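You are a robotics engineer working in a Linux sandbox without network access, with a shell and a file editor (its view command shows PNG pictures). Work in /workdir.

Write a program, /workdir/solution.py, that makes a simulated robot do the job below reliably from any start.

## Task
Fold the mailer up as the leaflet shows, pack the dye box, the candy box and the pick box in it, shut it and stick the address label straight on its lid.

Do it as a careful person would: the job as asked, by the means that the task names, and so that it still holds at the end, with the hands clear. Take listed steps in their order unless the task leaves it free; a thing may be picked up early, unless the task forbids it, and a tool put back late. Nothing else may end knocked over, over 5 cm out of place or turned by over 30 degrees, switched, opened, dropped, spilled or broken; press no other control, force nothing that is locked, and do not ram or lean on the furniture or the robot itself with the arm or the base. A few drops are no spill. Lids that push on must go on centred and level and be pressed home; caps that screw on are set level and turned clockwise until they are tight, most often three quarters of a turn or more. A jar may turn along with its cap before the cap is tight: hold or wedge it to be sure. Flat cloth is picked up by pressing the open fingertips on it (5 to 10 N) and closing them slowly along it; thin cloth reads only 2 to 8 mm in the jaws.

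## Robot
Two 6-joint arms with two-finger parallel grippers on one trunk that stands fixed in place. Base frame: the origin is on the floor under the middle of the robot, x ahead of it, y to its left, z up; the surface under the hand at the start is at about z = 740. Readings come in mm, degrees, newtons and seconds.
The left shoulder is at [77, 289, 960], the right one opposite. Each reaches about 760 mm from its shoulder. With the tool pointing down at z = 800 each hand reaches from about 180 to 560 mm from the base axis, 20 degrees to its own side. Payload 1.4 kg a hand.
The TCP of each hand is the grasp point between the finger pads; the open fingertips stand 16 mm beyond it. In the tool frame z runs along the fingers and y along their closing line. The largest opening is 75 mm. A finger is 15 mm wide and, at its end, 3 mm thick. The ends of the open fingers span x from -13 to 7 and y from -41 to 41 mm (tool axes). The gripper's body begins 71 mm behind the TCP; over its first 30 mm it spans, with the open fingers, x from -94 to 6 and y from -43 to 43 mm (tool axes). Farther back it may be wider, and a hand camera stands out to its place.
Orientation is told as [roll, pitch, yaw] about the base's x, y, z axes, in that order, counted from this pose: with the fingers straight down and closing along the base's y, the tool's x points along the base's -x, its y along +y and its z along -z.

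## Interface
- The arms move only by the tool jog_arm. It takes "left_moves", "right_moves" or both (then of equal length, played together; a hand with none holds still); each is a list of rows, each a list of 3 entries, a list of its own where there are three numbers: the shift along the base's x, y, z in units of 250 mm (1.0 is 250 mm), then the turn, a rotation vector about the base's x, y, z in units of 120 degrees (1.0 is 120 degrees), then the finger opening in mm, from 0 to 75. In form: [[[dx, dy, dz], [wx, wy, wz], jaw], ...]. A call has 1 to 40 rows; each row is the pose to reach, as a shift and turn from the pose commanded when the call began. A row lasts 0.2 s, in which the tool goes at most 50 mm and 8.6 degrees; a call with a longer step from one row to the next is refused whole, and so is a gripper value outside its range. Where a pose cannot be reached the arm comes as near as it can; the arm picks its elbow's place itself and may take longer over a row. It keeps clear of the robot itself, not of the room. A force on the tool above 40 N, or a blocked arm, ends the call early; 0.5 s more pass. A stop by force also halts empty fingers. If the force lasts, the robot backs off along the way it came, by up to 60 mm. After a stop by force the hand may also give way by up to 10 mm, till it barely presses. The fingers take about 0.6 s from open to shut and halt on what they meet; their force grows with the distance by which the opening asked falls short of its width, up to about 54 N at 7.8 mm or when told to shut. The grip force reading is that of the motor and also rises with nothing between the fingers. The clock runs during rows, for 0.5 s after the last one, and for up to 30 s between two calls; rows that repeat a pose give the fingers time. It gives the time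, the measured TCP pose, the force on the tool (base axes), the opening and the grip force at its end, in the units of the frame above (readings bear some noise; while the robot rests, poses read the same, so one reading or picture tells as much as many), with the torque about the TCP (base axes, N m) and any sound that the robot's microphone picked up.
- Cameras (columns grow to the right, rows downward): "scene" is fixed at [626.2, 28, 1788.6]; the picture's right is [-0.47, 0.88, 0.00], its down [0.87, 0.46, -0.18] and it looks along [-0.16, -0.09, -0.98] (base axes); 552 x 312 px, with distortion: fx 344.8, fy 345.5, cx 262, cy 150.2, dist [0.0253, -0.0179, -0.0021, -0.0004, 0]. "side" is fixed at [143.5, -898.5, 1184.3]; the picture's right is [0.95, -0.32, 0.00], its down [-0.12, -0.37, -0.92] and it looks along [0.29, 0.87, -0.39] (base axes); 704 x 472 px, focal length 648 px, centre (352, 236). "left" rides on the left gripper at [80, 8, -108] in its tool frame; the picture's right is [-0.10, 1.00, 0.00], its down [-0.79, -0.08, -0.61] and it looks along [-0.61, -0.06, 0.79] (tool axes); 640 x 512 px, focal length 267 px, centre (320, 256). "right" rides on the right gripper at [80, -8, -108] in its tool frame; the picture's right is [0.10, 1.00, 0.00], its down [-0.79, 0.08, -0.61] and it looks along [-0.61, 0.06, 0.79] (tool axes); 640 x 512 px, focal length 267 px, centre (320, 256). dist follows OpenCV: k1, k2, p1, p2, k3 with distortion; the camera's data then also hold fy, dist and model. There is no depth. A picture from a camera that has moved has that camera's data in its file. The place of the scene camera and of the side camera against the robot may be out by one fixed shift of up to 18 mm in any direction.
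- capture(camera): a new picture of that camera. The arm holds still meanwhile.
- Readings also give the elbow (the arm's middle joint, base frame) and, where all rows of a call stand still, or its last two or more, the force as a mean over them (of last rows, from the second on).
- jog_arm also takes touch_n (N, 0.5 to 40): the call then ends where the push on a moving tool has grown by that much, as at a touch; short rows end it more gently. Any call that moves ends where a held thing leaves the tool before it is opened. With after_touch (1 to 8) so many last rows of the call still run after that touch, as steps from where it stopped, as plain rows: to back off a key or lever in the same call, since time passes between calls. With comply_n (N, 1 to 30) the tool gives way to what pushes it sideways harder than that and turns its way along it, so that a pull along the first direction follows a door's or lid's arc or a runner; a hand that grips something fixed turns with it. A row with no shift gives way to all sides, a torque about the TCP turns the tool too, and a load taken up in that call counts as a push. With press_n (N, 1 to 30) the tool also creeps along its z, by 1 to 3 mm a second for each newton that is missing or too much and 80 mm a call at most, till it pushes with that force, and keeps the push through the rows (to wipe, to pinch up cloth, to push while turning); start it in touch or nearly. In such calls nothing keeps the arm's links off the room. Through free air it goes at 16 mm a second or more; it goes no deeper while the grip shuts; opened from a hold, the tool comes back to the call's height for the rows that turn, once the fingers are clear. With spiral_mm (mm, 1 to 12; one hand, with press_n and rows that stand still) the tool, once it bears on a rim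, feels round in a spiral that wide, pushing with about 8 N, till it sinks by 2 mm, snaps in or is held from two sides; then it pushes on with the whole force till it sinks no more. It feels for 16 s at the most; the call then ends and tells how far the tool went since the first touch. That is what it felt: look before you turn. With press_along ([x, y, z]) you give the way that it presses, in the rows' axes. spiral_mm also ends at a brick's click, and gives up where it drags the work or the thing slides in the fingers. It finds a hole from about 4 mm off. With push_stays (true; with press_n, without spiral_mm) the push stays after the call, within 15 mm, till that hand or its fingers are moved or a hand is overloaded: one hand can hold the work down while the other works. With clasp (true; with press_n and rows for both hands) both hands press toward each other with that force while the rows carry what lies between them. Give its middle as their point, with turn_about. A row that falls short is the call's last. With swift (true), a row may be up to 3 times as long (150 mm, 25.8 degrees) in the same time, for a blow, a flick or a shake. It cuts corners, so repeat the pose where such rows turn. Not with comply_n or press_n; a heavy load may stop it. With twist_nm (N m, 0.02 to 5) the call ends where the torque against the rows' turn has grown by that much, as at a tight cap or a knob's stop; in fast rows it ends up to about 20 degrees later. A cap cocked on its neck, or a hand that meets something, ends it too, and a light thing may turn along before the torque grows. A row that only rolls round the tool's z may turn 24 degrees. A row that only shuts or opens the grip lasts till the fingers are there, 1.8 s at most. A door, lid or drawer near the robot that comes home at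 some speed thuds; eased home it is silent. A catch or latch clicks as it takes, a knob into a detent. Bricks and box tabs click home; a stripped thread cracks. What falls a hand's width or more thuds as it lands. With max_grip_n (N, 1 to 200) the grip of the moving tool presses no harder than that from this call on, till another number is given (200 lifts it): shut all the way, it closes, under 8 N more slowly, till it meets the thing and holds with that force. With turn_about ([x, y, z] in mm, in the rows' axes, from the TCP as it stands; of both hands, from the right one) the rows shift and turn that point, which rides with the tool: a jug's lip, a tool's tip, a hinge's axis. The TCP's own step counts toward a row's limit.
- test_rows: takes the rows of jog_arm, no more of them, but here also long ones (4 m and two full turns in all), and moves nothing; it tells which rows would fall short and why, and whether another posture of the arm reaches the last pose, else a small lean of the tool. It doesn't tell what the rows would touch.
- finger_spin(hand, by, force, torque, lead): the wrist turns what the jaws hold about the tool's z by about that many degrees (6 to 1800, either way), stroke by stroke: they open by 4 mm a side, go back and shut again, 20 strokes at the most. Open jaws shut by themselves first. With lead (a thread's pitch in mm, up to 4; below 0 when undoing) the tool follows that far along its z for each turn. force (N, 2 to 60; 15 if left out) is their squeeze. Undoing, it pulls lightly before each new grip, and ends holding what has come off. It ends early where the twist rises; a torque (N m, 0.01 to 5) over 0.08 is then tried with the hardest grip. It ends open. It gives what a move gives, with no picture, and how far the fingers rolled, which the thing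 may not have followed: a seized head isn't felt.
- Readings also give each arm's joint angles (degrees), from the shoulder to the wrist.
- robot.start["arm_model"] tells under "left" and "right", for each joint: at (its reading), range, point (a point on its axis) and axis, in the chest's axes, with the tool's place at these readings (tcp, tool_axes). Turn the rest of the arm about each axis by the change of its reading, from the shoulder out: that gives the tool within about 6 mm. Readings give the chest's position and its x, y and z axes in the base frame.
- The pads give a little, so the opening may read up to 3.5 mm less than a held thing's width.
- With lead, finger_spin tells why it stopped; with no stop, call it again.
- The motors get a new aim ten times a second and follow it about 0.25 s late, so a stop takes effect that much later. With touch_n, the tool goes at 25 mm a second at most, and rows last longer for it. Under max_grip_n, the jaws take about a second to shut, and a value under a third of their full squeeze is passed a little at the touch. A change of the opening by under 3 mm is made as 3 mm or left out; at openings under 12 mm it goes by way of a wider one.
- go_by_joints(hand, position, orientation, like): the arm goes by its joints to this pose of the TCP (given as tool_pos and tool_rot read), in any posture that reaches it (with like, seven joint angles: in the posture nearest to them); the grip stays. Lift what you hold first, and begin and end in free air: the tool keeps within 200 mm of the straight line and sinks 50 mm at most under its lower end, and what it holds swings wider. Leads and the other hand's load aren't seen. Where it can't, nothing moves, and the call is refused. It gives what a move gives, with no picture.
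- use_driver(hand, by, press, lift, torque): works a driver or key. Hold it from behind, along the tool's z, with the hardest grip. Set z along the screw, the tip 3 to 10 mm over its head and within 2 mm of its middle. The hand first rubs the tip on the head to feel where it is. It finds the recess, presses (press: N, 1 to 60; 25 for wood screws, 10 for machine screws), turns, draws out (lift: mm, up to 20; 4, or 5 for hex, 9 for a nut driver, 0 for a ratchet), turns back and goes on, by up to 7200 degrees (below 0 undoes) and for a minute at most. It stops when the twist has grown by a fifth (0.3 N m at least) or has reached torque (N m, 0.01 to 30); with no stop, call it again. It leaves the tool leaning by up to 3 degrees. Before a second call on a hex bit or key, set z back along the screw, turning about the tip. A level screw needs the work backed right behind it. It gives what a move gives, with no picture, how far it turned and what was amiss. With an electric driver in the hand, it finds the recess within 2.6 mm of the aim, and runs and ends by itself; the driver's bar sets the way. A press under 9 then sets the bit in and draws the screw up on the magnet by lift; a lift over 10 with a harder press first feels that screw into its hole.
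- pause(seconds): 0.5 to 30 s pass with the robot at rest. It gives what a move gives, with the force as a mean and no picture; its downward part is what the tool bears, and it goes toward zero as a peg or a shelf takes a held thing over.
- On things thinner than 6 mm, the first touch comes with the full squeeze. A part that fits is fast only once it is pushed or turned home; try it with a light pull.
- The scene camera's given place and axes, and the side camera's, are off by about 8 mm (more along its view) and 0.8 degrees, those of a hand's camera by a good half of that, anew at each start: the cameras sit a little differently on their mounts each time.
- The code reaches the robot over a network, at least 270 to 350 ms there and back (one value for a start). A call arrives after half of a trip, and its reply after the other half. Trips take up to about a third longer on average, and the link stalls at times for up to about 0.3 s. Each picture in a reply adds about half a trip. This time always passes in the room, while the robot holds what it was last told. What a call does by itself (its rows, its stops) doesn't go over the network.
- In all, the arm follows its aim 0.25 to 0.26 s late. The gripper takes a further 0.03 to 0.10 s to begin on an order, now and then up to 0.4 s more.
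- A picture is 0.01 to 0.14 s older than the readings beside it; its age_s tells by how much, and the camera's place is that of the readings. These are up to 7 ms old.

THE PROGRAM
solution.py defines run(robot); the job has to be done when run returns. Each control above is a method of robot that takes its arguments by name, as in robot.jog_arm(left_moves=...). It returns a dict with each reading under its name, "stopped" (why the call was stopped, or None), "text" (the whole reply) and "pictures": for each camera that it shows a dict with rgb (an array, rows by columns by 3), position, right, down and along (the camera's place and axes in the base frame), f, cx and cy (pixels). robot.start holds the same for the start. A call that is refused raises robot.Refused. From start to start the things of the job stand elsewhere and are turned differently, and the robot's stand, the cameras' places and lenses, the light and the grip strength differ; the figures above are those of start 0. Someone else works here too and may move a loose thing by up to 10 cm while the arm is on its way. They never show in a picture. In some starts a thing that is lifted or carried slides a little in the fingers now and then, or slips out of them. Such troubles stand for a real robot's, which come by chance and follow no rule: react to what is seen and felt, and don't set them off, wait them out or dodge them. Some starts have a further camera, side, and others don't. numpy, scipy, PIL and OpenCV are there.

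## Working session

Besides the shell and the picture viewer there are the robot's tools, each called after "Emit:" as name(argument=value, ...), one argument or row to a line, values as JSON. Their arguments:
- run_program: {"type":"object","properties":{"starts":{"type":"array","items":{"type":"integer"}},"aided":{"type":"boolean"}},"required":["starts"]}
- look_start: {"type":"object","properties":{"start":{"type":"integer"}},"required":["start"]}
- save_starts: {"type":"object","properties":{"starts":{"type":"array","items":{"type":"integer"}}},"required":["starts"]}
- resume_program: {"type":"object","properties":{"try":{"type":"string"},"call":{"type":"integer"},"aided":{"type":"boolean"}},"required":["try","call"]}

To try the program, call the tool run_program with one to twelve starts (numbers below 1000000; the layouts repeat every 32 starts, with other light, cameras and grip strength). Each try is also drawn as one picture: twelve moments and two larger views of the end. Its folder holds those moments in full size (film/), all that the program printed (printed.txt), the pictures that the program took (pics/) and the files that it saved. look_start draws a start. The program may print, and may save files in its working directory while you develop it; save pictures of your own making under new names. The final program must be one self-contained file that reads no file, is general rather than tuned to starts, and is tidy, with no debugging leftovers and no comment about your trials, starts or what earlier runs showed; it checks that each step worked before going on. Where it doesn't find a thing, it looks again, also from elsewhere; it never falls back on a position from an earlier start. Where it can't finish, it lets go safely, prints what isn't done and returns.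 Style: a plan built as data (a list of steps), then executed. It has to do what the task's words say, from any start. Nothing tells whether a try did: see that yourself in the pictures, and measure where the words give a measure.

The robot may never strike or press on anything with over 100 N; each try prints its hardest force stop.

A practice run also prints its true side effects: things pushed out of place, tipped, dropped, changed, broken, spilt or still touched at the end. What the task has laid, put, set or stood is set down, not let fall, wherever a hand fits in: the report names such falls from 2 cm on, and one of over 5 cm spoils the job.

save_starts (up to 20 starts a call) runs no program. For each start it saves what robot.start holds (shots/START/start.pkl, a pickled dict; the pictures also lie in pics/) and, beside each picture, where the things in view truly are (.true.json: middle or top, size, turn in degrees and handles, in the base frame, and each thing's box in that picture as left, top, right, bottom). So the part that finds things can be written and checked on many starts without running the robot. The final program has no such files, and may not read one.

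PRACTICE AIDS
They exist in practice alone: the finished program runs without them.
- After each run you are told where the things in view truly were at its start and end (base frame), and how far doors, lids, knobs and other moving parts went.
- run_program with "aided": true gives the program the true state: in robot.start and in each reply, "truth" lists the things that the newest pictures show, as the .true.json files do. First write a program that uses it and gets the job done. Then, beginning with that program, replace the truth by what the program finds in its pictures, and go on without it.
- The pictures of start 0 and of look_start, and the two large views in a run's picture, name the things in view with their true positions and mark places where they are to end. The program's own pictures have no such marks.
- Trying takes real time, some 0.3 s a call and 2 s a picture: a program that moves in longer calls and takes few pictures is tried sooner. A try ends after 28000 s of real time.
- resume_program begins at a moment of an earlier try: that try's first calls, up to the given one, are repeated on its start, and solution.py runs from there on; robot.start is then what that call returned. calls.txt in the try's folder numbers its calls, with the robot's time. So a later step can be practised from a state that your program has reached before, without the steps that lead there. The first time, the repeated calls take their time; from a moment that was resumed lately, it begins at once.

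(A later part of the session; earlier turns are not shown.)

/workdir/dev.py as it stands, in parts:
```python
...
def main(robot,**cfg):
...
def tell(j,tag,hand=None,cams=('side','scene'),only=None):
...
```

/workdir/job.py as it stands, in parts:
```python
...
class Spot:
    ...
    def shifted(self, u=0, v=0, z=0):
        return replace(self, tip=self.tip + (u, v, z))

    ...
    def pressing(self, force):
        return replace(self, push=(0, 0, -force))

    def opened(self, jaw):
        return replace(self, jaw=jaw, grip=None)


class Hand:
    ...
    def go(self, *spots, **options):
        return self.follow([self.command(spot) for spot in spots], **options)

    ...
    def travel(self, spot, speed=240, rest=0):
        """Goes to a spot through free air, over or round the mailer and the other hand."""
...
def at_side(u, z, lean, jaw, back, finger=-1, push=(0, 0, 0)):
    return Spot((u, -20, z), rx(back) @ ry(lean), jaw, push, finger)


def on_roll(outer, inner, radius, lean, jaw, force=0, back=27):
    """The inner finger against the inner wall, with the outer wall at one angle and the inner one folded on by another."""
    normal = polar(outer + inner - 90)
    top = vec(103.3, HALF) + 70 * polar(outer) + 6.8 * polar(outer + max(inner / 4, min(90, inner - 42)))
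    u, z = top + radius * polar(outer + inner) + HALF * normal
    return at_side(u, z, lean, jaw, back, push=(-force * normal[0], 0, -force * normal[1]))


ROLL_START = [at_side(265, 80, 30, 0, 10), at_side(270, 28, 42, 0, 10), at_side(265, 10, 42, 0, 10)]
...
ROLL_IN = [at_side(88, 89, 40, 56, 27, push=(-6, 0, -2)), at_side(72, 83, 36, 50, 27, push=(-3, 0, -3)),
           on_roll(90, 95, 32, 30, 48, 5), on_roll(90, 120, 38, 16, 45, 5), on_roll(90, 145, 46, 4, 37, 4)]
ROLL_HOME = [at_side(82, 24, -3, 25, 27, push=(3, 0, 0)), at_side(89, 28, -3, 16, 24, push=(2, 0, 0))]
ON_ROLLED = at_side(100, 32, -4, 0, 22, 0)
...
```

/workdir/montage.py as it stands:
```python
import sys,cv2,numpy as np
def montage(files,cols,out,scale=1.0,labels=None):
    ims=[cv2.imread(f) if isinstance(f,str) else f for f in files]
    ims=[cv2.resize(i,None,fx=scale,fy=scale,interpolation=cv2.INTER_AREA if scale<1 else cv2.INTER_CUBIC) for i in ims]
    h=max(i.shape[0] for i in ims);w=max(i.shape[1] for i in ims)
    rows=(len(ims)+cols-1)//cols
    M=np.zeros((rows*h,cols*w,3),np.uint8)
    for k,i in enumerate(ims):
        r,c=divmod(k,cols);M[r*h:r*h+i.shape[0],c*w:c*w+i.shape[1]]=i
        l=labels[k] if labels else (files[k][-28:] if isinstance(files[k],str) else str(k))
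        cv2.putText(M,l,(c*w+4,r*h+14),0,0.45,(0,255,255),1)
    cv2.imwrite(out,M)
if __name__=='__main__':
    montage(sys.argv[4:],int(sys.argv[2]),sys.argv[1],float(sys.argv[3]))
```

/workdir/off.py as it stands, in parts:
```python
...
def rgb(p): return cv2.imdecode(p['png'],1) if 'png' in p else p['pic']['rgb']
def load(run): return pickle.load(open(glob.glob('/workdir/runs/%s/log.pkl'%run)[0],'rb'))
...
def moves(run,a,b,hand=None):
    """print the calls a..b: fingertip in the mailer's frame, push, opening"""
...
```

```bash
cd /workdir; cat src/j_pack.py src/k_shut.py src/l_label.py
```

```text
# ---------------------------------------------------------------- the boxes

PACKING_LEAN = 27      # this keeps the hand clear of the front wall and the wrist clear of the lid


def box_grip(name, lean, flip=0, offset=0):
    """The open fingers round a box, in the box's frame."""
    return Spot(rz(flip) @ (offset, 0, 3.5), rz(flip) @ ry(lean) @ rz(90), BOXES[name][1] + 20).raised()


def packing_grip(name, flip=0):
    return box_grip(name, PACKING_LEAN, flip, 4)


def box_demand(job, hand, name, grip, avoid):
    outline, card = dense([rectangle(*BOXES[name])], 30), job.mailer.surface()
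    standing = card[card[:, 2] > TABLE + 30]
    return Demand(job, done_by(hand, [grip, grip.shifted(z=70)]), outline, outline * 1.3, avoid, standing if len(standing) else None)


def others(job, name):
    return [box_outline(other, place) for other, place in job.boxes.items() if other != name]


def nearest_hand(job, place):
    return job.rig.left if place.y > 0 else job.rig.right


def look_for_box(job, hand, name):
    """Finds a box anew from close by, or else from farther up."""
    last = job.boxes[name]
    for distance, radius in ((230, 130), (340, 260)):
        view = job.picture_of(hand, last, 0, distance)
        view.hide(job.mailer.polygons() if job.angle("back wall") > 45 else [], 2)
        place = find_box([view], name, Chart.around(last, radius, 2.5))
        if place:
            job.boxes[name] = place
            if place.distance(last) < 60:
                return
            return look_for_box(job, hand, name)
    raise Trouble(f"the {name} is not to be found")


def box_way(hand, grip, here, goal):
    """Places from here to a goal, turning the way round that the wrist allows, and the joints' least leeway on it."""
    short = wrap(goal.yaw - here.yaw)
    ways = [[Frame(*values) for values in np.linspace((here.x, here.y, here.yaw), (goal.x, goal.y, here.yaw + turn), 10)]
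            for turn in (short, short - math.copysign(360, short))]
    return max(((way, min(2, *(hand.leeway([grip], place) for place in way))) for way in ways), key=lambda choice: choice[1])


def holds_box(hand, name):
    return abs(hand.opening - BOXES[name][1] + 1) < 5


def take_box(job, hand, name, grip):
    """Grips a box, unless it has gone from its place meanwhile. Returns the hold, in the box's frame, or None."""
    place = job.boxes[name]
    with hand.working_in(place):
        hand.travel(grip.shifted(z=80), rest=1)
        view = job.rig.shoot(hand)
        if view.cover([box_outline(name, place) + (0, 0, BOX_HEIGHT)], (0.3 - bare(view)) * view.open) < 0:
            return None
        miss = hand.miss(grip.shifted(z=22), 120)
        hand.go(grip.shifted(*miss), speed=40, rest=1)
        hand.go(replace(grip, grip=0).shifted(*miss), rest=6, max_grip_n=24)
        if holds_box(hand, name):
            return replace(grip, tip=hand.spot().tip, grip=0)
        hand.grip(grip.jaw, max_grip_n=200)
        hand.go(grip.shifted(z=80), speed=100)


def set_box_down(job, hand, name, hold, floor=0):
    """Lowers a box to its place in the hand's frame and lets go. Tells whether the fingers still had it there."""
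    if holds_box(hand, name):
        miss = hand.miss(hold.shifted(z=floor + 10))
        hand.go(hold.shifted(*miss).shifted(z=floor).pressing(2), speed=20, rest=1)
    came = holds_box(hand, name)
    job.boxes[name] = Frame(*hand.true_pose()[0][:2], hand.frame.yaw)
    hand.grip(BOXES[name][1] + 12, max_grip_n=200)
    hand.go(hold.opened(hand.jaw).shifted(z=floor / 2 + 40).backed(65), speed=100)
    return came


def slip(job, hand, name, hold):
    """How far a box has slid along the fingers' pads, and by how much it has swung between them."""
    view, spot = job.rig.shoot(hand), hand.spot()
    worth = (box_colour(view, name).astype(np.float32) - bare(view)) * view.open
    length, width = BOXES[name]
    block = corners((-length / 2, length / 2), (-width / 2, width / 2), (0, BOX_HEIGHT)) - hold.tip - (0, 0, 5)

    def score(values):
        points = (block + (values[0], 0, 0)) @ ry(values[1]).T + (0, 0, 5)
        points = hand.frame.to_base((points @ hold.turn @ spot.turn.T + spot.tip) @ hand.mirror)
        return view.cover([points[cv2.convexHull(view.project(points).astype(np.float32), returnPoints=False).ravel()]], worth)

    return climb(score, max(corners(range(-32, 33, 8), range(-75, 76, 15)), key=score), (4, 8))[0]


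def move_box(job, hand, name, grip, goal):
    """Picks a box up and sets it down elsewhere on the table. Tells whether it came along."""
    way, hold = box_way(hand, grip, job.boxes[name], goal)[0], take_box(job, hand, name, grip)
    if not hold:
        return False
    hand.follow([hand.command(hold.shifted(z=28), place) for place in way], speed=120)
    with hand.working_in(goal):
        return set_box_down(job, hand, name, hold)


def rake(job, hand, name):
    """Draws a far box toward the shoulder with the fingertips."""
    frame = facing(hand, job.boxes[name])
    behind = frame.to_local(box_outline(name, job.boxes[name]))[:, 1].max() + 16
    pull = np.clip(math.hypot(frame.x - 60, frame.y - 300 * hand.side) - 450, 50, 130) + 16
    spots = [Spot((0, behind, 4), rx(lean), 36).raised() for lean in range(10, 46, 3)]
    spot = next((spot for spot in spots if hand.leeway([spot, spot.shifted(z=40)], frame) > 2), spots[-1])
    with hand.working_in(frame):
        hand.travel(spot.shifted(v=-60, z=100))
        hand.go(spot.shifted(z=40), rest=1)
        hand.go(spot, speed=40, rest=1)
        hand.go(spot.shifted(v=-pull), speed=40, rest=1)
        hand.go(spot.shifted(v=14 - pull), spot.shifted(v=14 - pull, z=80), speed=80)
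    job.boxes[name] = Frame(*frame.to_base((0, 16 - pull, 0))[:2], job.boxes[name].yaw)


def packing_demands(job, hand, name):
    """What each of the two grips asks by which a box can go straight into the mailer."""
    near = job.table.clear_of(others(job, name))
    return {flip: box_demand(job, hand, name, packing_grip(name, flip), near) for flip in (0, 180)}


def best_parking(job, hand, name, area):
    """A grip on a box and a place for it outside an area, from where it can be packed; None if it is too far to take."""
    here, near, outside = job.boxes[name], job.table.clear_of(others(job, name)), job.table.clear_of(area)
    grips = [box_grip(name, lean, flip) for lean in range(-40, 41, 10) for flip in (0, 180)]
    takes = sorted(((demand.cost(here) + 20 * (1 - grip.turn[2, 2]), grip, demand) for grip in grips
                    for demand in [box_demand(job, hand, name, grip, near)] if demand.margins(here)[0] > 2), key=lambda take: take[0])
    if not takes:
        return None
    packing, outline, options = packing_demands(job, hand, name), dense([rectangle(*BOXES[name])], 30), []
    for x, y in corners(np.arange(job.table.front + 35, 700, 15), hand.side * np.arange(60, 520, 15)):
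        crossing = job.table.room(np.linspace((here.x, here.y), (x, y), 12)).min()
        for place in [Frame(x, y, yaw) for yaw in range(0, 180, 30) if crossing > 25 and outside(vec((x, y))) > 15]:
            points = place.to_base(outline)
            spare = min(outside(points).min() + 10, near(points).min() - 8, job.table.room(points).min(), job.table.inset(points).min())
            if spare > 5:
                cost = min(demand.cost(place) for demand in packing.values())
                options.append((cost + max(0, 30 - spare) ** 2 / 8 + max(0, 60 - crossing) ** 2 / 20 + place.distance(here) / 40, place))
    if not options:
        raise Trouble(f"there is no room for the {name}")
    choices = [(cost + taking + demand.cost(turned), grip, turned) for cost, place in sorted(options, key=lambda option: option[0])[:80]
               for taking, grip, demand in takes[:8] for turned in (place, Frame(place.x, place.y, place.yaw + 180))]
    return min(sorted(choices, key=lambda choice: choice[0])[:100],
               key=lambda choice: choice[0] - 10 * box_way(hand, choice[1], here, choice[2])[1])[1:]


def park_box(job, name, area):
    """Sees to it that a box lies outside an area and ready to be packed. Returns the hand that reaches it."""
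    hand, outside, parked = nearest_hand(job, job.boxes[name]), job.table.clear_of(area), False
    rest(hand.other)
    for _ in range(8):
        look_for_box(job, hand, name)
        place = job.boxes[name]
        ready = max(demand.margins(place).min() for demand in packing_demands(job, hand, name).values()) > 1.5
        if parked or ready and outside(dense([box_outline(name, place)])).min() > 0:
            return hand
        choice = best_parking(job, hand, name, area)
        if choice:
            parked = move_box(job, hand, name, *choice)
        else:
            rake(job, hand, name)
    raise Trouble(f"the {name} cannot be set aside")


def work_area(job, spots):
    """Polygons that cover the blank's way to its place for the work at these spots, and the low hands in all the later work."""
    free, rig = job.table.clear_of([]), job.rig
    standing = job.mailer.changed(**{"front wall": 90, "back wall": 90})
    stages = [(spots, None), (front_wall_work(rig.right), None), (ear_work(job), None), (roll_work(rig.right), standing),
              (roll_work(rig.left), standing.changed(**{"right outer wall": 90}))]
    area, place = [], job.mailer
    for work, mailer in stages:
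        demand = mailer_demand(job, work, mailer, free)
        place = best_station(job, demand, place)
        way = [job.mailer] + route(job, place) if work is spots else [place]
        area += [polygon for each in way for polygon in (mailer or job.mailer).changed((each.x, each.y, each.yaw)).polygons()]
        area += [place.to_base(rectangle(24, 24) + point) for point in demand.low]
    return area


def park_boxes(job, area):
    def distance(name):
        place = job.boxes[name]
        return math.hypot(place.x - 60, abs(place.y) - 300)

    for name in sorted(job.boxes, key=distance):
        park_box(job, name, area)
    for hand in job.rig.hands:
        rest(hand)


def put_in_mailer(job, hand, name):
    """Sets a box down in the middle of the mailer, on those already there. If it slips in the fingers, it goes back."""
    demands, here = packing_demands(job, hand, name), job.boxes[name]
    flip = min(demands, key=lambda each: demands[each].cost(here))
    hold = take_box(job, hand, name, packing_grip(name, flip))
    if not hold:
        return
    with hand.working_in(here):
        hand.go(hold.shifted(z=100), speed=80)
    with hand.working_in(Frame(*job.mailer.to_base((0, -2, 0))[:2], job.mailer.yaw + 90 * hand.side - flip)):
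        hand.travel(hold.shifted(z=55).backed(65), 150, rest=1)
        slid, swung = slip(job, hand, name, hold) if holds_box(hand, name) else (0, 0)
        print("   slip", slid, swung)
        if abs(slid) < 9 and abs(swung) < 16:
            hand.go(hold.shifted(z=85), speed=80)
            set_box_down(job, hand, name, hold, 2 * HALF + BOX_HEIGHT * len(job.packed))
            return
    with hand.working_in(here):
        hand.travel(hold.shifted(z=100), 150)
        hand.go(hold.shifted(u=np.clip(swung, -30, 30), z=50), speed=80)
        set_box_down(job, hand, name, hold)


def look_into_mailer(job, hand, name):
    """How many square mm of a box's colour show within the mailer, and how many stick out over its front wall."""
    view, chart = job.picture(hand, INTO), Chart.around(job.mailer, 180, 2.0)
    colour = ndimage.binary_opening(chart.lay(view, box_colour(view, name) * view.open, LID_HINGE[2]) > 0.5, np.ones((2, 2)))
    return [4 * int((colour & (chart.draw([job.mailer.to_base(area)]) > 0)).sum())
            for area in (rectangle(190, 116), rectangle(150, 36, shift=-81))]


def push_box_in(hand):
    """Pushes a box that has come to lie on the front wall back, so that it slides into the mailer."""
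    spots = [Spot((0, v, z), rx(PACKING_LEAN), 16) for v, z in ((-120, 120), (-120, 77), (-46, 77), (-38, 62), (-46, 120))]
    hand.travel(spots[0])
    hand.go(*spots[1:], speed=40)


def pack_box(job, name):
    hand, near = nearest_hand(job, job.boxes[name]), job.mailer.distance(job.boxes[name]) < 200
    for _ in range(6):
        rest(hand.other)
        job.look(hand, BEFORE)
        inside, over = look_into_mailer(job, hand, name) if near else (0, 0)
        print("   into", inside, over)
        if over > 150:
            push_box_in(hand)
        elif inside > 400:
            job.packed.append(name)
            del job.boxes[name]
            return
        else:
            rest(hand)
            hand, near = park_box(job, name, [job.mailer.to_base(rectangle(300, 170))]), True
            put_in_mailer(job, hand, name)
    raise Trouble(f"the {name} does not get into the mailer")


def packing_work(job):
    return [(hand, Spot((0, -8, height), rx(PACKING_LEAN), 60)) for hand in job.rig.hands for height in (20, 100)]


# ---------------------------------------------------------------- shutting the lid

LID_HINGE = vec(0, 59, 71.6)
LID_LENGTH = 114.4


def wing_push(angle, lid=59.0, radius=40):
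    """One finger behind the standing lid, the other against the back of a wing."""
    across = np.interp(angle, (0, 90, 150), (3.4, 2, HALF))
    u, v = vec(92.5, lid) + radius * polar(-angle) + across * polar(90 - angle)
    jaw = max(0, lid + HALF + np.interp(angle, (100, 135), (12, 0)) - v)
    return Spot((u, v, 138), ry(68) @ rz(90), jaw, (-np.interp(angle, (0, 90, 160), (0, 5, 3)), 0, 0), -1)


def flap_hold(flap, lid, jaw=0):
    """The fingers on both faces of the tuck flap. Both angles count from upright, toward the robot."""
    return Spot(LID_HINGE + (45, 0, 0) + rx(lid) @ (0, 0, LID_LENGTH) + rx(flap) @ (0, 0, 36), rx(flap) @ ry(45) @ rz(90), jaw)


def flap_push(angle, lid, above=0):
    """One finger behind the lid, the other on top of the folded flap."""
    point = rx(angle) @ (0, HALF, 44)
    jaw = HALF + np.interp(angle, (60, 110), (8, 0)) - point[1]
    tip = LID_HINGE + (25, 0, 0) + rx(lid) @ (point + (0, 0, LID_LENGTH + above + 2.5))
    return Spot(tip, rx(lid) @ ry(25) @ rz(90), jaw, (0, 0, -np.interp(angle, (50, 100, 150), (0, 9, 7))), -1)


def tucking(lid, flap, back, radius, force=0, spare=0, above=0):
    """One finger on the lid so far from the flap's crease, the other on the flap, which they keep folded."""
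    along = polar(lid + 90)
    crease = LID_HINGE[1:] + LID_LENGTH * along
    on_flap = crease + radius * polar(lid + flap + 90) + HALF * polar(lid + flap)
    span = crease - back * along + (HALF + spare) * polar(lid) - on_flap
    turn = rx(math.degrees(math.atan2(span[1], span[0]))) @ ry(12 + 13 * max(0, 1 - lid / 40)) @ rz(90)
    return Spot((10, on_flap[0], on_flap[1] + above), turn, np.hypot(*span), (0, 0, -force), -1)


def on_lid(lid, v, force, back):
    return Spot((10, v, 74 + (59 - v) * math.tan(math.radians(90 - lid))), rx(back) @ ry(12) @ rz(90), 72, (0, 0, -force), 1)


def closing_work(job):
    left, right = job.rig.hands
    each = [ON_FRONT, wing_push(-12, radius=80), wing_push(-22), wing_push(158)]
    shutting = [flap_hold(0, 0).backed(60), flap_hold(78, -20), flap_push(60, 0, 25), tucking(0, 90, 0, 44, above=20),
                tucking(67, 112, 43, 36)]
    return packing_work(job) + done_by(left, each) + done_by(right, each + shutting) + labelling_work(job)


def lid_lean(job):
    return job.angle("lid") + job.angle("back wall") - 90


@contextmanager
def held_by_front(job, hand):
    """The hand holds the mailer by its front wall meanwhile."""
    rest(hand.other)
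    job.look(hand, BEFORE, {"lid": (-15, 25)})
    take_wall(hand, ON_FRONT, 85)
    yield
    release_wall(hand)


def fold_wing(job, hand):
    crease = f"{hand.name} lid wing"
    with held_by_front(job, hand.other):
        for _ in range(4):
            job.look(hand, BESIDE, {"lid": (-15, 25), crease: (-15, 110)})
            angle = job.angle(crease)
            if angle > 72:
                job.mailer.angles[crease] = 88
                rest(hand)
                return
            lid = 59 - 66.4 * math.tan(math.radians(lid_lean(job)))
            start = wing_push(angle - 12, lid, 85)
            hand.travel(start)
            hand.go(wing_push(angle - 22, lid), speed=80, rest=1)
            hand.go(*[wing_push(turned, lid) for turned in np.linspace(angle - 10, 90, 8)], speed=40, rest=1)
            hand.go(*[wing_push(turned, lid) for turned in np.linspace(100, 160, 7)], speed=30, rest=8)
            hand.go(*[wing_push(turned, lid) for turned in np.linspace(160, 70, 7)], wing_push(60, lid, 70), speed=50, rest=1)
            hand.nudge((0, 0, 60), speed=120)
            job.mailer.angles[crease] = 88
        raise Trouble(f"the {crease} does not stay folded")


def fold_flap(job):
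    hand = job.rig.right
    with held_by_front(job, hand.other):
        for _ in range(5):
            job.look(hand, BESIDE, {"lid": (-15, 25), "tuck flap": (-15, 110)})
            lid, flap = lid_lean(job), job.angle("tuck flap")
            if flap > 78:
                rest(hand)
                return
            if flap < 45:
                around = flap_hold(lid + flap, lid, 44)
                hand.travel(around.backed(70))
                hand.go(around, speed=80, rest=1)
                hand.pinch(flap_hold(lid + flap, lid))
                hand.go(*[flap_hold(*angles) for angles in np.linspace((lid + flap, lid), (78, lid - 20), 8)], rest=8)
                hand.go(*[flap_hold(*angles) for angles in np.linspace((78, lid - 20), (52, 0), 4)])
                hand.grip(30)
                hand.go(flap_hold(52, 0, 30).backed(70))
                job.mailer.angles["tuck flap"] = 58
            else:
                hand.travel(flap_push(flap, lid, 50))
                hand.go(flap_push(flap, lid, 25))
                hand.go(*[flap_push(turned, lid) for turned in np.linspace(flap, 150, 10)], speed=30, rest=6)
                hand.go(*[flap_push(turned, lid) for turned in np.linspace(150, 70, 7)], flap_push(70, lid, 40), speed=60)
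                job.mailer.angles["tuck flap"] = 84
        raise Trouble("the tuck flap does not stay folded")


def shut_lid(job):
    """Brings the lid down with its flap held folded, so that the flap goes in behind the front wall."""
    hand = job.rig.right
    rest(hand.other)
    job.look(hand, BESIDE, {"lid": (-15, 60), "tuck flap": (60, 110)})
    first = lid_lean(job)
    hand.travel(tucking(first, 90, 0, 44, spare=10, above=50))
    hand.go(tucking(first, 90, 0, 44, spare=10, above=15))
    hand.go(tucking(first, 100, 10, 44, 3, 8), tucking(first, 108, 17, 44, 5, 4), tucking(first, 113, 20, 44, 5), speed=30, rest=2)
    hand.go(*[tucking(lid, 113, 20 + 0.35 * lid, 44 - 0.1 * lid, 5) for lid in np.linspace(first, 55, 7)], speed=40, rest=1)
    hand.go(*[tucking(lid, 112, 20 + 0.35 * lid, 44 - 0.12 * lid, 5) for lid in (61, 67)], speed=30, rest=1)
    hand.go(on_lid(68, -5, 5, 15), speed=30, rest=1)
    hand.go(on_lid(80, -10, 5, 5), on_lid(90, -12, 14, 0), speed=30, rest=3)
    hand.nudge((0, 0, 60), speed=120)
    job.mailer.angles.update({"lid": 90, "tuck flap": 90})
    job.look(hand, BESIDE, {"lid": (20, 95)})
    if job.angle("lid") < 85:
        raise Trouble("the lid does not stay shut")


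# ---------------------------------------------------------------- the label

LID_TOP = 72
ON_LABEL = Spot((34, 12, LID_TOP), ry(25))


def label_hold(lean, jaw=0, peeled=0):
    """The fingers on both faces of the label's free corner, in the label's frame."""
    tip = vec(16, 0, LABEL_HEIGHT) + ry(-peeled) @ (vec(18, -16, 0) + rx(lean) @ (0, 0, 15))
    return Spot(tip, ry(-peeled) @ rx(lean) @ rz(90), jaw)


def label_on_lid(above, jaw=0, back=0):
    """The same hold, with the label over the middle of the lid."""
    return Spot(vec(34, -20 - back, LID_TOP + above) + rx(68) @ (0, 0, 15), rx(68) @ rz(90), jaw)


def labelling_work(job):
    return done_by(job.rig.right, [label_on_lid(1), label_on_lid(60, back=40)], ON_LABEL)


def look_for_label(job, hand):
    """Finds the label on its feeder anew from close by, or else from farther up."""
    last = job.label
    for distance, radius in ((200, 130), (300, 260)):
        view = job.picture_of(hand, last, LABEL_HEIGHT, distance)
        place = find_label([view], Chart.around(last, radius, 2.0))
        if place:
            job.label = place
            return look_for_label(job, hand) if place.distance(last) > 50 else None
    raise Trouble("the label is not to be found")


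def take_label(job):
    """Pinches the label's free corner and peels it off the feeder."""
    hand = job.rig.right
    rest(hand.other)
    look_for_label(job, hand)

    def spots(lean):
        around = label_hold(lean, 44)
        return [around.shifted(v=-40, z=70), around.shifted(v=-35), around, label_hold(lean, peeled=20)]

    lean = max(range(40, 76, 5), key=lambda lean: min(hand.leeway(spots(lean), job.label), 8) - abs(lean - 55) / 10)
    with hand.working_in(job.label):
        hand.travel(spots(lean)[0])
        hand.go(spots(lean)[1], rest=1)
        hand.go(label_hold(lean, 44), speed=50, rest=2)
        hand.go(label_hold(lean), rest=6, max_grip_n=200)
        hand.go(label_hold(lean, peeled=10), label_hold(lean, peeled=20).shifted(z=4), speed=10, spin=10, rest=2)
        hand.go(label_hold(lean, peeled=20).shifted(z=25), label_hold(lean).shifted(v=-20, z=90), speed=30)


def stick_label(job):
    """Lays the label on the lid. The left hand holds it down while the right one draws out from under it."""
    left, right = job.rig.hands
    job.look(left, BEFORE.shifted(z=60))
    rest(left)
    right.travel(label_on_lid(100), 120)
    right.go(label_on_lid(55), speed=60, rest=3)
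    right.go(label_on_lid(8), speed=20, rest=2)
    right.go(label_on_lid(1).pressing(2), speed=20, rest=4)
    with held_down(left, ON_LABEL.pressing(10)):
        right.go(label_on_lid(3, 10), rest=4)
        right.go(label_on_lid(13, 10, 25), speed=20, rest=2)
        right.go(label_on_lid(60, 10, 40))
    rest(right)


def press_label(job):
    hand = job.rig.right
    job.look(hand, BEFORE.shifted(z=60))
    spots = [Spot((u, v, LID_TOP + 1), rx(10)) for v in (0, 32, -32) for u in (0, 32, -32)]
    hand.travel(spots[0].shifted(z=50))
    for spot in spots:
        hand.go(spot.shifted(z=14), speed=80)
        hand.go(spot.shifted(z=4), spot.pressing(9), speed=40, rest=3)
        hand.go(spot.shifted(z=14), speed=80)
    rest(hand)
```

```bash
cd /workdir; cat runs/121_start18*/printed.txt | head -60; python3 -c "
from off import *
moves('121_start18',406,480)
"
```

```text
resumed 114_start18_11_406_829.6.pkl dt 0.4
   look 0 n 411 share 0.72 
11 fold_right_wall n430 t880 M 389,-39,-97 d-3,-4,-0 LBE=98
   look 1 n 432 share 0.55 
   look 2 n 445 share 0.64 
 press_home:1727 l p3 tip [ 97.7  -8.2 101.4] jaw 0.0 F [-2.  4.  0.] M [398.0, -37.0, 741.0] -90.0 RWT=80
 press_home:1728 l p4 tip [100.7 -11.2  82.1] jaw 0.0 F [0. 0. 1.] M [398.0, -37.0, 741.0] -90.0 RWT=80
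 press_home:1731 l p5 tip [ 99.4 -17.3  60.8] jaw 0.0 F [-0.  0.  2.] M [398.0, -37.0, 741.0] -90.0 RWT=80
 press_home:1731 l p6 tip [ 98.  -16.6  58.3] jaw 0.0 F [-1.  1.  5.] M [398.0, -37.0, 741.0] -90.0 RWT=80
 press_home:1731 l p7 tip [ 94.8 -13.5  54.7] jaw 0.0 F [1. 2. 7.] M [398.0, -37.0, 741.0] -90.0 RWT=80
 press_home:1732 l p8 tip [ 98.   -9.8 108.3] jaw 0.0 F [ 1.  0. -2.] M [398.0, -37.0, 741.0] -90.0 RWT=80
   look 9 n 479 share 0.62 LOW 5/nan LWT -2/nan LIW 37/nan
 press_home:1727 l p10 tip [ 97.1  -8.8 102.6] jaw 0.0 F [-0. -0.  2.] M [400.0, -37.0, 741.0] -90.0 LWT=34 RWT=80
 press_home:1728 l p11 tip [101.2 -11.6  82.2] jaw 0.0 F [-1. -0.  2.] M [400.0, -37.0, 741.0] -90.0 LWT=34 RWT=80
 press_home:1731 l p12 tip [101.3 -12.6  70. ] jaw 0.0 F [-6.  2. 18.] M [400.0, -37.0, 742.0] -90.0 LWT=36 RWT=80
 press_home:1731 l p13 tip [101.6 -13.6  68.4] jaw 0.0 F [-4. -1. 26.] M [400.0, -37.0, 742.0] -90.0 LWT=36 RWT=80
 press_home:1731 l p14 tip [103.4 -15.8  65. ] jaw 0.0 F [-4. -1. 28.] M [400.0, -37.0, 742.0] -90.0 LWT=35 RWT=80
 press_home:1732 l p15 tip [ 97.1  -8.2 107.6] jaw 0.0 F [ 0. -1. -2.] M [400.0, -37.0, 741.0] -90.0 LWT=34 RWT=80
   look 16 n 514 share 0.76 LOW 49/nan LWT 47/nan LIW 65/74
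 press_home:1727 l p17 tip [ 98.2  -7.2 103.9] jaw 0.0 F [-3.  3.  1.] M [399.0, -36.0, 742.0] -89.0 LWT=35 RWT=80
 press_home:1728 l p18 tip [100.2  -9.4  83.2] jaw 0.0 F [ 0. -1.  2.] M [399.0, -36.0, 742.0] -89.0 LWT=35 RWT=80
 press_home:1731 l p19 tip [102.1 -11.9  70. ] jaw 0.0 F [-6.  1. 17.] M [399.0, -36.0, 742.0] -89.0 LWT=37 RWT=80
 press_home:1731 l p20 tip [102.4 -12.7  68. ] jaw 0.0 F [-4. -0. 26.] M [399.0, -36.0, 742.0] -89.0 LWT=36 RWT=80
 press_home:1731 l p21 tip [104.  -14.7  63.9] jaw 0.0 F [-5. -1. 27.] M [399.0, -36.0, 742.0] -89.0 LWT=36 RWT=80
 press_home:1732 l p22 tip [ 97.8  -9.5 107.8] jaw 0.0 F [ 0.  0. -2.] M [399.0, -37.0, 741.0] -89.0 LWT=35 RWT=80
Could not roll the left wall: the left wall does not click home
   n 545 ['fold_left_wall:1789', 'roll_wall:1755']
FAILED 12 n 556 RuntimeError('step') []
end M 396,-41,-90 d-1,-3,-1 LIW=74 LBE=90 LWT=35 LOW=50 RIW=100 RWT=80 ROW=90 RBE=90 RFE=90 LFE=88 BW=88 FW=91 real 508
407 833 travel:402  l tip [49.4 98.  22.2] jaw 2.0 push [ 1. -6.  3.] F [-5.  3. 15.] r tip [340.9   7.2 199.5] jaw 0.0 push [-1. -4.  0.] F [-2.  1. -1.]  
408 835 swing:466  l tip [ 52.1 103.8  22.4] jaw 2.0 push [ 1. -2. -2.] F [-4.  2. 10.] r tip [341.4   1.  200.9] jaw 0.0 push [-0. -0. -3.] F [-3.  1. -1.]  
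409 837 grip:405   
410 839 travel:402  l tip [ 52.5 104.3  21.9] jaw 2.0 push [ 1. -5.  2.] F [-4. -0. 13.] r tip [171.7 -46.2 168.8] jaw 0.0 push [0. 1. 0.] F [2. 1. 1.]  
412 842 travel:402  r tip [269.2 -19.3  76.2] jaw 0.0 push [ 1. -4.  8.] F [-1.  2.  0.]  
413 843 roll:1709  r tip [272.  -26.2  25.8] jaw 0.0 push [-1.  2.  1.] F [-2.  1.  2.]  
414 845 roll:1710  r tip [266.3 -22.4   8.8] jaw 0.0 push [-1.  1.  1.] F [-1.  0.  2.]  
415 850 roll:1711  l tip [97.5 33.8 21.8] jaw 2.0 push [ 1. -6.  3.] F [-2.  1. 13.] r tip [ 95.7 -28.6 106.7] jaw 0.0 push [-4.  4. -2.] F [ 3. -1. -1.]  
416 853 roll:1712  r tip [184.9 -19.7  42.2] jaw 0.0 push [-7.  3. -6.] F [-0. -1.  2.]  
417 855 roll:1713  r tip [124.1 -14.8  73. ] jaw 59.9 push [-3.  2. -2.] F [ 2. -3. -1.]  
418 857 roll:1714  l tip [98.8 34.1 21.7] jaw 2.0 push [ 0. -7.  3.] F [-4.  1. 14.] r tip [109.5 -17.1  70.6] jaw 55.6 push [-6.  3. -2.] F [ 0. -7.  0.]  
419 860 roll:1714  r tip [ 88.8 -17.1  34.2] jaw 37.0 push [ 4. -2. -2.] F [-1. -1.  2.]  
420 862 roll:1716  r tip [ 91.3 -16.1  27.2] jaw 25.2 push [ 5. -2. -2.] F [-1.  1.  4.]  
421 863 roll:1716  r tip [ 94.7 -14.6  29.2] jaw 16.7 push [ 3. -4.  4.] F [-2. -1. -0.]  
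422 866 roll:1717  l tip [98.6 34.5 21.9] jaw 2.0 push [ 0. -6.  3.] F [-3.  3. 13.] r tip [ 97.1 -15.9  32.9] jaw 9.1 push [ 2. -3.  2.] F [-3. -1. -1.]  
423 868 roll:1720  r tip [ 97.2 -17.3  28.7] jaw 9.2 push [ 2. -4. -2.] F [-2. -2.  5.]  
424 870 roll:1720  r tip [ 97.5 -18.7  27.1] jaw 9.4 push [  1.  -2. -15.] F [-2. -2. 22.]  
425 872 roll:1720  r tip [ 99.8 -21.   23.1] jaw 9.2 push [  0.  -1. -22.] F [-2. -1. 27.]  
426 873 roll:1720  r tip [100.9 -22.1  20.9] jaw 9.4 push [  0.   0. -27.] F [-5. -1. 33.] click, click 
427 874 roll:1721  r tip [ 98.1 -16.9  26.4] jaw 9.4 push [ -1.   5. -24.] F [-5.  0. 23.]  
428 878 grip:405  r tip [ 97.2 -16.1  28.7] jaw 36.4 push [ -2.   7. -30.] F [0. 1. 0.]  
429 879 nudge:408  r tip [ 96.9 -49.6  81. ] jaw 36.4 push [ 1. -1.  3.] F [-0.  0. -2.]  
430 880 anchor:479   
431 882 travel:402  r tip [  58.  -111.3  168.1] jaw 0.0 push [ 2. -1.  5.] F [ 1.  1. -2.]  
433 884 travel:402  r tip [104.5 -63.7 121.5] jaw 34.0 push [-4.  4. -5.] F [-0. -0.  1.]  
434 886 take_wall:1761  r tip [101.  -38.8  85.4] jaw 34.0 push [-2.  2. -4.] F [-1.  0.  1.]  
435 887 take_wall:1762  r tip [102.4 -18.7  48.9] jaw 34.0 push [-2.  3. -6.] F [-1.  0.  1.]  
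436 889 pinch:458  r tip [ 99.8 -18.4  48.9] jaw 8.7 push [-1.  2. -4.] F [-0. -1.  1.]  
437 890 take_wall:1764  r tip [100.3 -18.9  47.8] jaw 8.5 push [-0.  1. -9.] F [-0.  0. 10.]  
438 892 grip:405  l tip [96.4 33.7 19.8] jaw 20.0 push [  1. -16.  14.] F [2. 0. 5.]  
439 893 anchor:479  l tip [96.8 34.4 20.9] jaw 20.0 push [-0.  1. -2.] F [-1.  0.  2.]  
440 895 nudge:408  l tip [94.9 36.4 88.3] jaw 20.0 push [ 1. -6.  6.] F [ 0.  0. -2.]  
441 898 travel:402  l tip [366.8 -97.7 197. ] jaw 20.0 push [-2. -5.  7.] F [-4. -0. -1.]  
442 900 carry:1276  l tip [ 366.7 -105.3  198.7] jaw 20.0 push [-1. -1.  3.] F [-3. -1. -2.] r tip [103.9  -7.   49.2] jaw 8.5 push [-2.  3. -6.] F [-1.  0.  1.]  
443 901 <lambda>:1789  r tip [104.1  -7.8  47.9] jaw 8.5 push [ -1.   2. -11.] F [-2.  0. 10.]  
444 904 travel:402  l tip [ 117.1 -129.   169.4] jaw 0.0 push [-0.  4. -4.] F [-1.  1.  1.]  
446 906 travel:402  l tip [270.1 -14.1  78.6] jaw 0.0 push [-2. -4.  1.] F [-2.  1. -1.]  
447 908 roll:1709  l tip [273.2 -24.1  27.3] jaw 0.0 push [-6.  3. -4.] F [-2. -1.  1.]  
448 909 roll:1710  l tip [267.1 -21.3   9.7] jaw 0.0 push [-3.  1. -2.] F [-1.  0.  2.]  
449 914 roll:1711  l tip [ 95.5 -26.9 106.6] jaw 0.0 push [-2.  2. -1.] F [ 3. -1. -2.]  
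450 918 roll:1712  l tip [184.5 -20.   42.3] jaw 0.0 push [-5.  2. -4.] F [-0.  1.  2.]  
451 920 roll:1713  l tip [121.9 -17.5  72.1] jaw 60.1 push [1. 1. 3.] F [ 3. -0. -1.]  
452 922 roll:1714  l tip [103.5 -19.2  73.6] jaw 56.0 push [1. 1. 2.] F [ 1.  0. -2.]  
453 925 roll:1714  l tip [ 94.7 -20.1  31.2] jaw 37.0 push [ 1. -1. -1.] F [-3.  3.  2.]  
454 926 roll:1716  l tip [ 99.7 -19.5  24.8] jaw 25.1 push [ 2. -1. -0.] F [-2.  3.  2.]  
455 928 roll:1716  l tip [102.8 -18.2  28.9] jaw 16.0 push [ 0. -2.  0.] F [-3.  2. -0.]  
456 930 roll:1717  l tip [ 97.4 -17.1  33.2] jaw 2.7 push [ 2. -2.  1.] F [-3.  3.  1.]  
457 932 roll:1720  l tip [ 97.7 -18.7  29.2] jaw 2.9 push [ 1. -2. -6.] F [-1.  4.  8.]  
458 934 roll:1720  l tip [ 97.5 -18.8  26.1] jaw 2.9 push [  2.  -3. -13.] F [-1.  4. 19.]  
459 936 roll:1720  l tip [ 98.4 -19.9  22.3] jaw 2.9 push [  1.  -2. -19.] F [-3.  4. 26.]  
460 938 roll:1720  l tip [100.2 -22.2  19.8] jaw 2.9 push [  1.  -1. -24.] F [-1.  3. 30.]  
461 939 roll:1721  l tip [ 97.8 -17.3  26.3] jaw 2.9 push [ -0.   4. -18.] F [ 0.  2. 19.]  
462 942 grip:405  l tip [ 97.6 -15.6  28.3] jaw 36.0 push [ -0.   4. -21.] F [0. 1. 1.]  
463 944 nudge:408  l tip [ 92.9 -49.   78.9] jaw 36.0 push [ 0. -1.  3.] F [ 0. -1. -2.]  
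464 945 anchor:479   
465 948 travel:402  l tip [ 97.7  -8.2 101.4] jaw 0.0 push [ 1. -0.  1.] F [-2.  4.  0.]  
467 951 miss:442  l tip [100.7 -11.2  82.1] jaw 0.0 push [ 0.  4. -4.] F [0. 0. 1.]  
469 954 press_home:1731  l tip [ 99.4 -17.3  60.8] jaw 0.0 push [-0.  0. -3.] F [-0.  0.  2.]  
471 956 press_home:1731  l tip [ 98.  -16.6  58.3] jaw 0.0 push [ 0. -3. -6.] F [-1.  1.  5.]  
473 959 press_home:1731  l tip [ 94.8 -13.5  54.7] jaw 0.0 push [  1. -10.  -3.] F [1. 2. 7.]  
475 961 press_home:1732  l tip [ 98.   -9.8 108.3] jaw 0.0 push [ 1. -2.  5.] F [ 1.  0. -2.]  
477 963 <lambda>:1789  l tip [ 99.3  -9.9 109.1] jaw 0.0 push [ 0. -1.  4.] F [ 1. -0. -1.] r tip [100.6 -19.8  47.5] jaw 8.5 push [-0.  0. -9.] F [-6. -2. 11.]  
478 967 travel:402  l tip [ 130.9 -111.8  168.6] jaw 0.0 push [-0.  1.  1.] F [ 2. -2.  1.]  
480 970 travel:402  l tip [270.5 -14.2  79.1] jaw 0.0 push [-3. -3. -1.] F [-2. -0. -0.]  
```

```bash
cd /workdir; ls runs | tail -50 | tr '\n' ' '; ls; nproc
```

```text
097_start28 098_start28 099_start28 100_start28 101_start28 102_start28 103_start28 104_start28 105_start28 106_start28 107_start15 107_start19 107_start28 108_start0 108_start1 108_start14 108_start15 108_start19 108_start2 108_start27 108_start29 109_start18 109_start25 109_start28 109_start7 110_start25 111_start28 112_start18 112_start25 112_start28 112_start7 113_start10 113_start18 113_start25 113_start26 113_start28 113_start29 113_start31 113_start7 114_start18 114_start25 114_start28 114_start7 115_start18 116_start18 117_start18 118_start18 119_start18 120_start18 121_start18 __pycache__
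build.py
calfit.py
chk.py
cl.py
comp.py
dev.py
dry.py
ed.py
ev.py
exp.py
geo.py
job.py
kin.py
lib.py
montage.py
ms.py
off.py
old
ops.py
ops2.py
ops3.py
ops4.py
ops5.py
ops6.py
ops7.py
ops8.py
ops9.py
pics
probe_an.py
rect.py
reg.py
rig.py
runs
shots
solution.py
src
start0
states
survey.py
t.py
t2.py
t3.py
t4.py
t5.py
tops.py
truths.py
v
vis.py
2
```

```bash
cd /workdir; python3 -c "
import cv2
a=cv2.imread('start0/pics/000_side.png');print(a.shape)
cv2.imwrite('v/a.png',cv2.resize(a[20:330,130:520],None,fx=2.6,fy=2.6,interpolation=cv2.INTER_CUBIC))"; grep -n "palm\|FINGER\|rack\|rail" ops*.py old/* lib.py geo.py rig.py 2>/dev/null | head -20
```

```text
(472, 704, 3)
```

View /workdir/v/a.png

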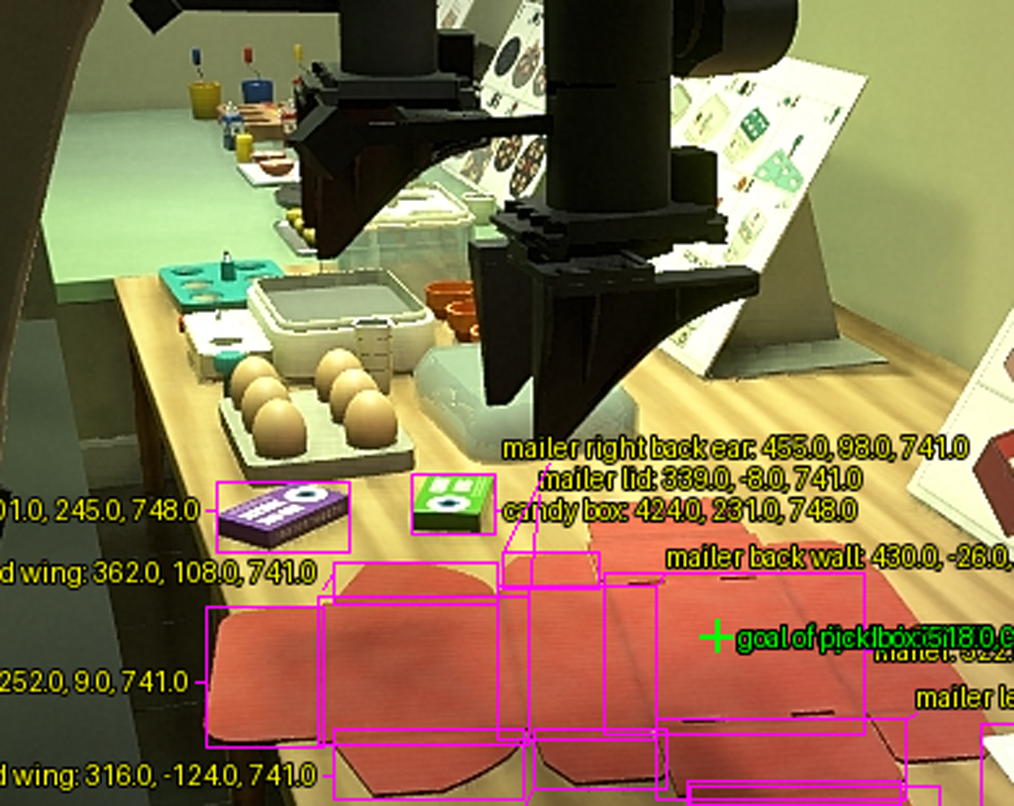

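```bash
cd /workdir; cat > exp.py <<'E'
import dev,job,traceback
from dev import *
def say(tag,hand,heard=''):
    tell(J[0],'  %s %s'%(tag,'CLICK'*heard.count('click')),hand,('side','scene',hand.name) if hand.side>0 else ('side',hand.name),[hand.name+' '+n for n in('outer','wall top','inner')])
def roll(hand):
    hand.travel(ROLL_START[0])
    hand.go(ROLL_START[1])
    hand.go(ROLL_START[2], speed=60, rest=2)
    say('start',hand)
    hand.go(at_side(225,10,42,0,10),speed=60,rest=1);say('in1',hand)
    hand.go(at_side(200,13,42,0,10),speed=60,rest=1);say('in2',hand)
    hand.go(on_roll(15,35,20,42,0,0,10),on_roll(30,35,22,42,0,3,14),speed=60,rest=1);say('up30',hand)
    hand.go(on_roll(60, 36, 34, 42, 0, 4, 18), on_roll(86, 42, 40, 42, 30, 5, 22),speed=60,rest=1);say('up86',hand)
    hand.go(on_roll(90, 70, 42, 36, 48, 5),on_roll(90, 95, 42, 30, 48, 5),speed=40,rest=1);say('r95',hand)
    hand.go(*ROLL_IN[3:], speed=30, rest=1);say('r145',hand)
    heard=''
    for spot in ROLL_HOME:
        heard += hand.go(spot, speed=20, rest=1);say('home',hand,heard)
    heard += hand.go(ON_ROLLED, speed=20, rest=6, max_grip_n=5);say('pinch5',hand,heard)
    heard += hand.go(ON_ROLLED.shifted(z=-4).pressing(8), speed=20, rest=3);say('down',hand,heard)
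    heard += hand.go(ON_ROLLED.shifted(z=-4).pressing(8), speed=20, rest=6, max_grip_n=12);say('pinch12',hand,heard)
    heard += hand.go(ON_ROLLED.shifted(z=-8).pressing(18), speed=20, rest=3);say('down',hand,heard)
    heard += hand.go(ON_ROLLED.shifted(z=-8).pressing(18), speed=20, rest=6, max_grip_n=22);say('pinch22',hand,heard)
    heard += hand.go(ON_ROLLED.shifted(z=-12).pressing(26), speed=20, rest=3);say('down',hand,heard)
    heard += hand.go(ON_ROLLED.shifted(z=-10).pressing(0), speed=20, rest=3);say('ease',hand,heard)
    heard += hand.go(ON_ROLLED.shifted(z=-10).opened(13), speed=20, rest=3);say('open13',hand,heard)
    heard += hand.go(ON_ROLLED.shifted(z=-10).opened(20), speed=20, rest=3);say('open20',hand,heard)
    raise RuntimeError('stop')
job.roll=roll
def run(robot): dev.main(robot,override=True,attempts=1,verbose=True)
E
cat solution.py
```

```text
import sys; sys.path.insert(0,'/workdir')
from exp import run
```

Emit:
resume_program(
  try="114_start18",
  call=406,
  aided=true,
)

```text
start 18: the program ran to its end; ended at 900 s after 63 calls; force stops 0; side effects: pk box left back ear is still touched; pk box right inner is still touched; pk box left front ear is still touched; picture: runs/122_start18/film.png
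truly, at the start (base frame, mm): mailer middle [354.0, -52.0, 741.0], turned -74.0 degrees; dye box middle [370.0, 246.0, 748.0], turned -12.0 degrees; mailer inside top [357.0, -51.0, 743.0], turned -74.0 degrees; candy box middle [491.0, 242.0, 748.0], turned -127.0 degrees; pick box middle [468.0, -352.0, 748.0], turned 160.0 degrees; address label middle [573.0, -320.0, 815.0], turned -86.0 degrees; mailer left outer wall middle [315.0, 81.0, 741.0], turned to -0.0 degrees (shut 90.0, open 0.0); mailer left wall top middle [305.0, 118.0, 741.0], turned to 0.0 degrees (shut 90.0, open 0.0); mailer left inner wall middle [294.0, 154.0, 741.0], turned to 0.0 degrees (shut 90.0, open 0.0); mailer left back ear middle [408.0, 95.0, 741.0], turned to 0.0 degrees (shut 90.0, open 0.0); mailer left front ear middle [230.0, 43.0, 741.0], turned to -0.0 degrees (shut 90.0, open 0.0); mailer back wall middle [444.0, -27.0, 741.0], turned to -0.0 degrees (shut 90.0, open 0.0); mailer front wall middle [263.0, -78.0, 741.0], turned to 0.0 degrees (shut 90.0, open 0.0); mailer left lid wing middle [500.0, 112.0, 741.0], turned to 0.0 degrees (shut 90.0, open 0.0); mailer lid middle [533.0, -1.0, 741.0], turned to -0.0 degrees (shut 90.0, open 0.0); mailer right outer wall middle [392.0, -186.0, 741.0], turned to -0.0 degrees (shut 90.0, open 0.0)
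truly, at the end (base frame, mm): mailer middle [396.0, -35.0, 741.0], turned -96.0 degrees; dye box middle [302.0, 287.0, 748.0], turned -90.0 degrees; candy box middle [482.0, 262.0, 748.0], turned 150.0 degrees; pick box middle [455.0, -374.0, 748.0], turned 178.0 degrees; address label middle [573.0, -320.0, 815.0], turned -86.0 degrees; mailer right front ear middle [351.0, -131.0, 777.0], turned to 89.6 degrees (shut 90.0, open 0.0); mailer left back ear middle [440.0, 58.0, 776.0], turned to 96.5 degrees (shut 90.0, open 0.0); mailer right inner wall middle [387.0, -127.0, 782.0], turned to 117.2 degrees (shut 90.0, open 0.0); mailer right outer wall middle [386.0, -138.0, 777.0], turned to 89.9 degrees (shut 90.0, open 0.0); mailer right wall top middle [386.0, -135.0, 814.0], turned to 52.9 degrees (shut 90.0, open 0.0); mailer left front ear middle [372.0, 70.0, 777.0], turned to 84.9 degrees (shut 90.0, open 0.0); mailer left outer wall middle [411.0, 103.0, 742.0], turned to 0.7 degrees (shut 90.0, open 0.0); mailer left wall top middle [415.0, 141.0, 742.0], turned to 0.8 degrees (shut 90.0, open 0.0); mailer front wall middle [335.0, -29.0, 776.0], turned to 86.3 degrees (shut 90.0, open 0.0); mailer back wall middle [456.0, -41.0, 777.0], turned to 88.0 degrees (shut 90.0, open 0.0); mailer left lid wing middle [472.0, 76.0, 869.0], turned to 1.0 degrees (shut 90.0, open 0.0)
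truly, parts that move: mailer left outer wall turns from 90 (shut) to 0 (open) degrees: -0 at the start, -0 to 1.5 on the way, 0.7 at the end; mailer left wall top turns from 90 (shut) to 0 (open) degrees: 0 at the start, 0 to 0.8 on the way, 0.8 at the end; mailer left inner wall turns from 90 (shut) to 0 (open) degrees: 0 at the start, 0 to 18.1 on the way, 18.1 at the end; mailer left back ear turns from 90 (shut) to 0 (open) degrees: 0 at the start, 0 to 98.1 on the way, 96.5 at the end; mailer left front ear turns from 90 (shut) to 0 (open) degrees: -0 at the start, -0 to 87.4 on the way, 84.9 at the end; mailer back wall turns from 90 (shut) to 0 (open) degrees: -0 at the start, -0 to 88.2 on the way, 88 at the end; mailer front wall turns from 90 (shut) to 0 (open) degrees: 0 at the start, 0 to 86.3 on the way, 86.3 at the end; mailer left lid wing turns from 90 (shut) to 0 (open) degrees: 0 at the start, 0 to 1.1 on the way, 1 at the end
resumed 114_start18_11_406_829.6.pkl dt 0.4
   look 0 n 411 share 0.71 
  start  p2 tip [265.6 -21.8   8.9] jaw 0.0 F [-0. -2.  1.] M [393.0, -35.0, 743.0] -97.0 RIW=18
  in1  p4 tip [228.4 -22.2   7.3] jaw 0.0 F [ 0. -3. -1.] M [394.0, -35.0, 742.0] -97.0 RIW=25
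  in2  p6 tip [203.  -21.1  11.5] jaw 0.0 F [-1. -1. -0.] M [394.0, -35.0, 742.0] -97.0 RIW=34 ROW=6 RWT=8
  up30  p8 tip [179.7 -20.2  58.8] jaw 0.0 F [ 2. -4. -2.] M [394.0, -35.0, 743.0] -96.0 RIW=32 ROW=26 RWT=8
  up86  p10 tip [ 92.8 -23.9 100.5] jaw 30.0 F [-1. -2.  2.] M [395.0, -35.0, 742.0] -96.0 RIW=28 ROW=90 RWT=6
  r95  p12 tip [ 80.8 -19.1  59.2] jaw 48.2 F [-3. -2.  3.] M [396.0, -34.0, 741.0] -96.0 RIW=93 ROW=90 RWT=13
  r145  p14 tip [ 89.  -17.7  33.9] jaw 37.2 F [-2.  0.  2.] M [396.0, -34.0, 742.0] -96.0 RIW=138 ROW=90 RWT=9
  home  p16 tip [ 91.6 -15.9  28.1] jaw 23.5 F [-0.  0.  3.] M [396.0, -35.0, 741.0] -96.0 RIW=132 ROW=90 RWT=29
  home  p18 tip [ 95.8 -15.2  29.8] jaw 16.2 F [-2. -1.  0.] M [396.0, -35.0, 742.0] -96.0 RIW=125 ROW=90 RWT=46
  pinch5  p20 tip [ 97.6 -17.4  31.9] jaw 9.0 F [ 0. -0.  0.] M [396.0, -35.0, 743.0] -96.0 RIW=122 ROW=90 RWT=58
  down  p22 tip [ 98.1 -19.   28.1] jaw 9.0 F [ 1. -0. 10.] M [396.0, -35.0, 742.0] -96.0 RIW=121 ROW=90 RWT=59
  pinch12  p24 tip [ 98.1 -18.9  28. ] jaw 9.0 F [ 1. -0. 10.] M [396.0, -35.0, 741.0] -96.0 RIW=120 ROW=90 RWT=59
  down  p26 tip [ 98.9 -20.9  24.5] jaw 9.0 F [-2. -2. 26.] M [396.0, -35.0, 741.0] -96.0 RIW=120 ROW=90 RWT=60
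  pinch22  p28 tip [ 98.8 -20.8  24.6] jaw 9.1 F [-4. -3. 26.] M [396.0, -35.0, 741.0] -96.0 RIW=120 ROW=90 RWT=60
  down  p30 tip [101.9 -23.1  20.9] jaw 9.1 F [-4. -3. 38.] M [396.0, -35.0, 741.0] -96.0 RIW=119 ROW=90 RWT=61
  ease  p32 tip [ 98.6 -18.   27.2] jaw 9.1 F [-2. -2. 19.] M [396.0, -35.0, 741.0] -96.0 RIW=118 ROW=90 RWT=61
  open13  p34 tip [ 97.4 -17.   28.7] jaw 13.2 F [ 0.  0. -0.] M [396.0, -35.0, 741.0] -96.0 RIW=118 ROW=90 RWT=58
  open20  p36 tip [ 96.1 -16.4  28.7] jaw 20.2 F [-2. -1.  1.] M [396.0, -35.0, 742.0] -96.0 RIW=117 ROW=90 RWT=53
FAILED 11 n 467 RuntimeError('stop') ['fold_right_wall:1776', 'roll_wall:1744', 'roll:28']
end M 389,-39,-97 d-7,-4,-1 LIW=18 LBE=97 RIW=117 RWT=53 ROW=90 RBE=90 RFE=90 LFE=85 BW=88 FW=86 real 143
```

```bash
cd /workdir; python3 -c "
from off import *
L=load('122_start18')
ims=[cv2.resize(rgb(L['pics'][i])[...,::-1][y:y+260,x:x+380],None,fx=2,fy=2,interpolation=cv2.INTER_CUBIC) for i,x,y in ((0,100,0),(2,60,40),(16,130,60),(36,130,60))]
montage(ims,2,'v/a.png',1,['0','2','16','36'])"
```

```text
(no output)
```

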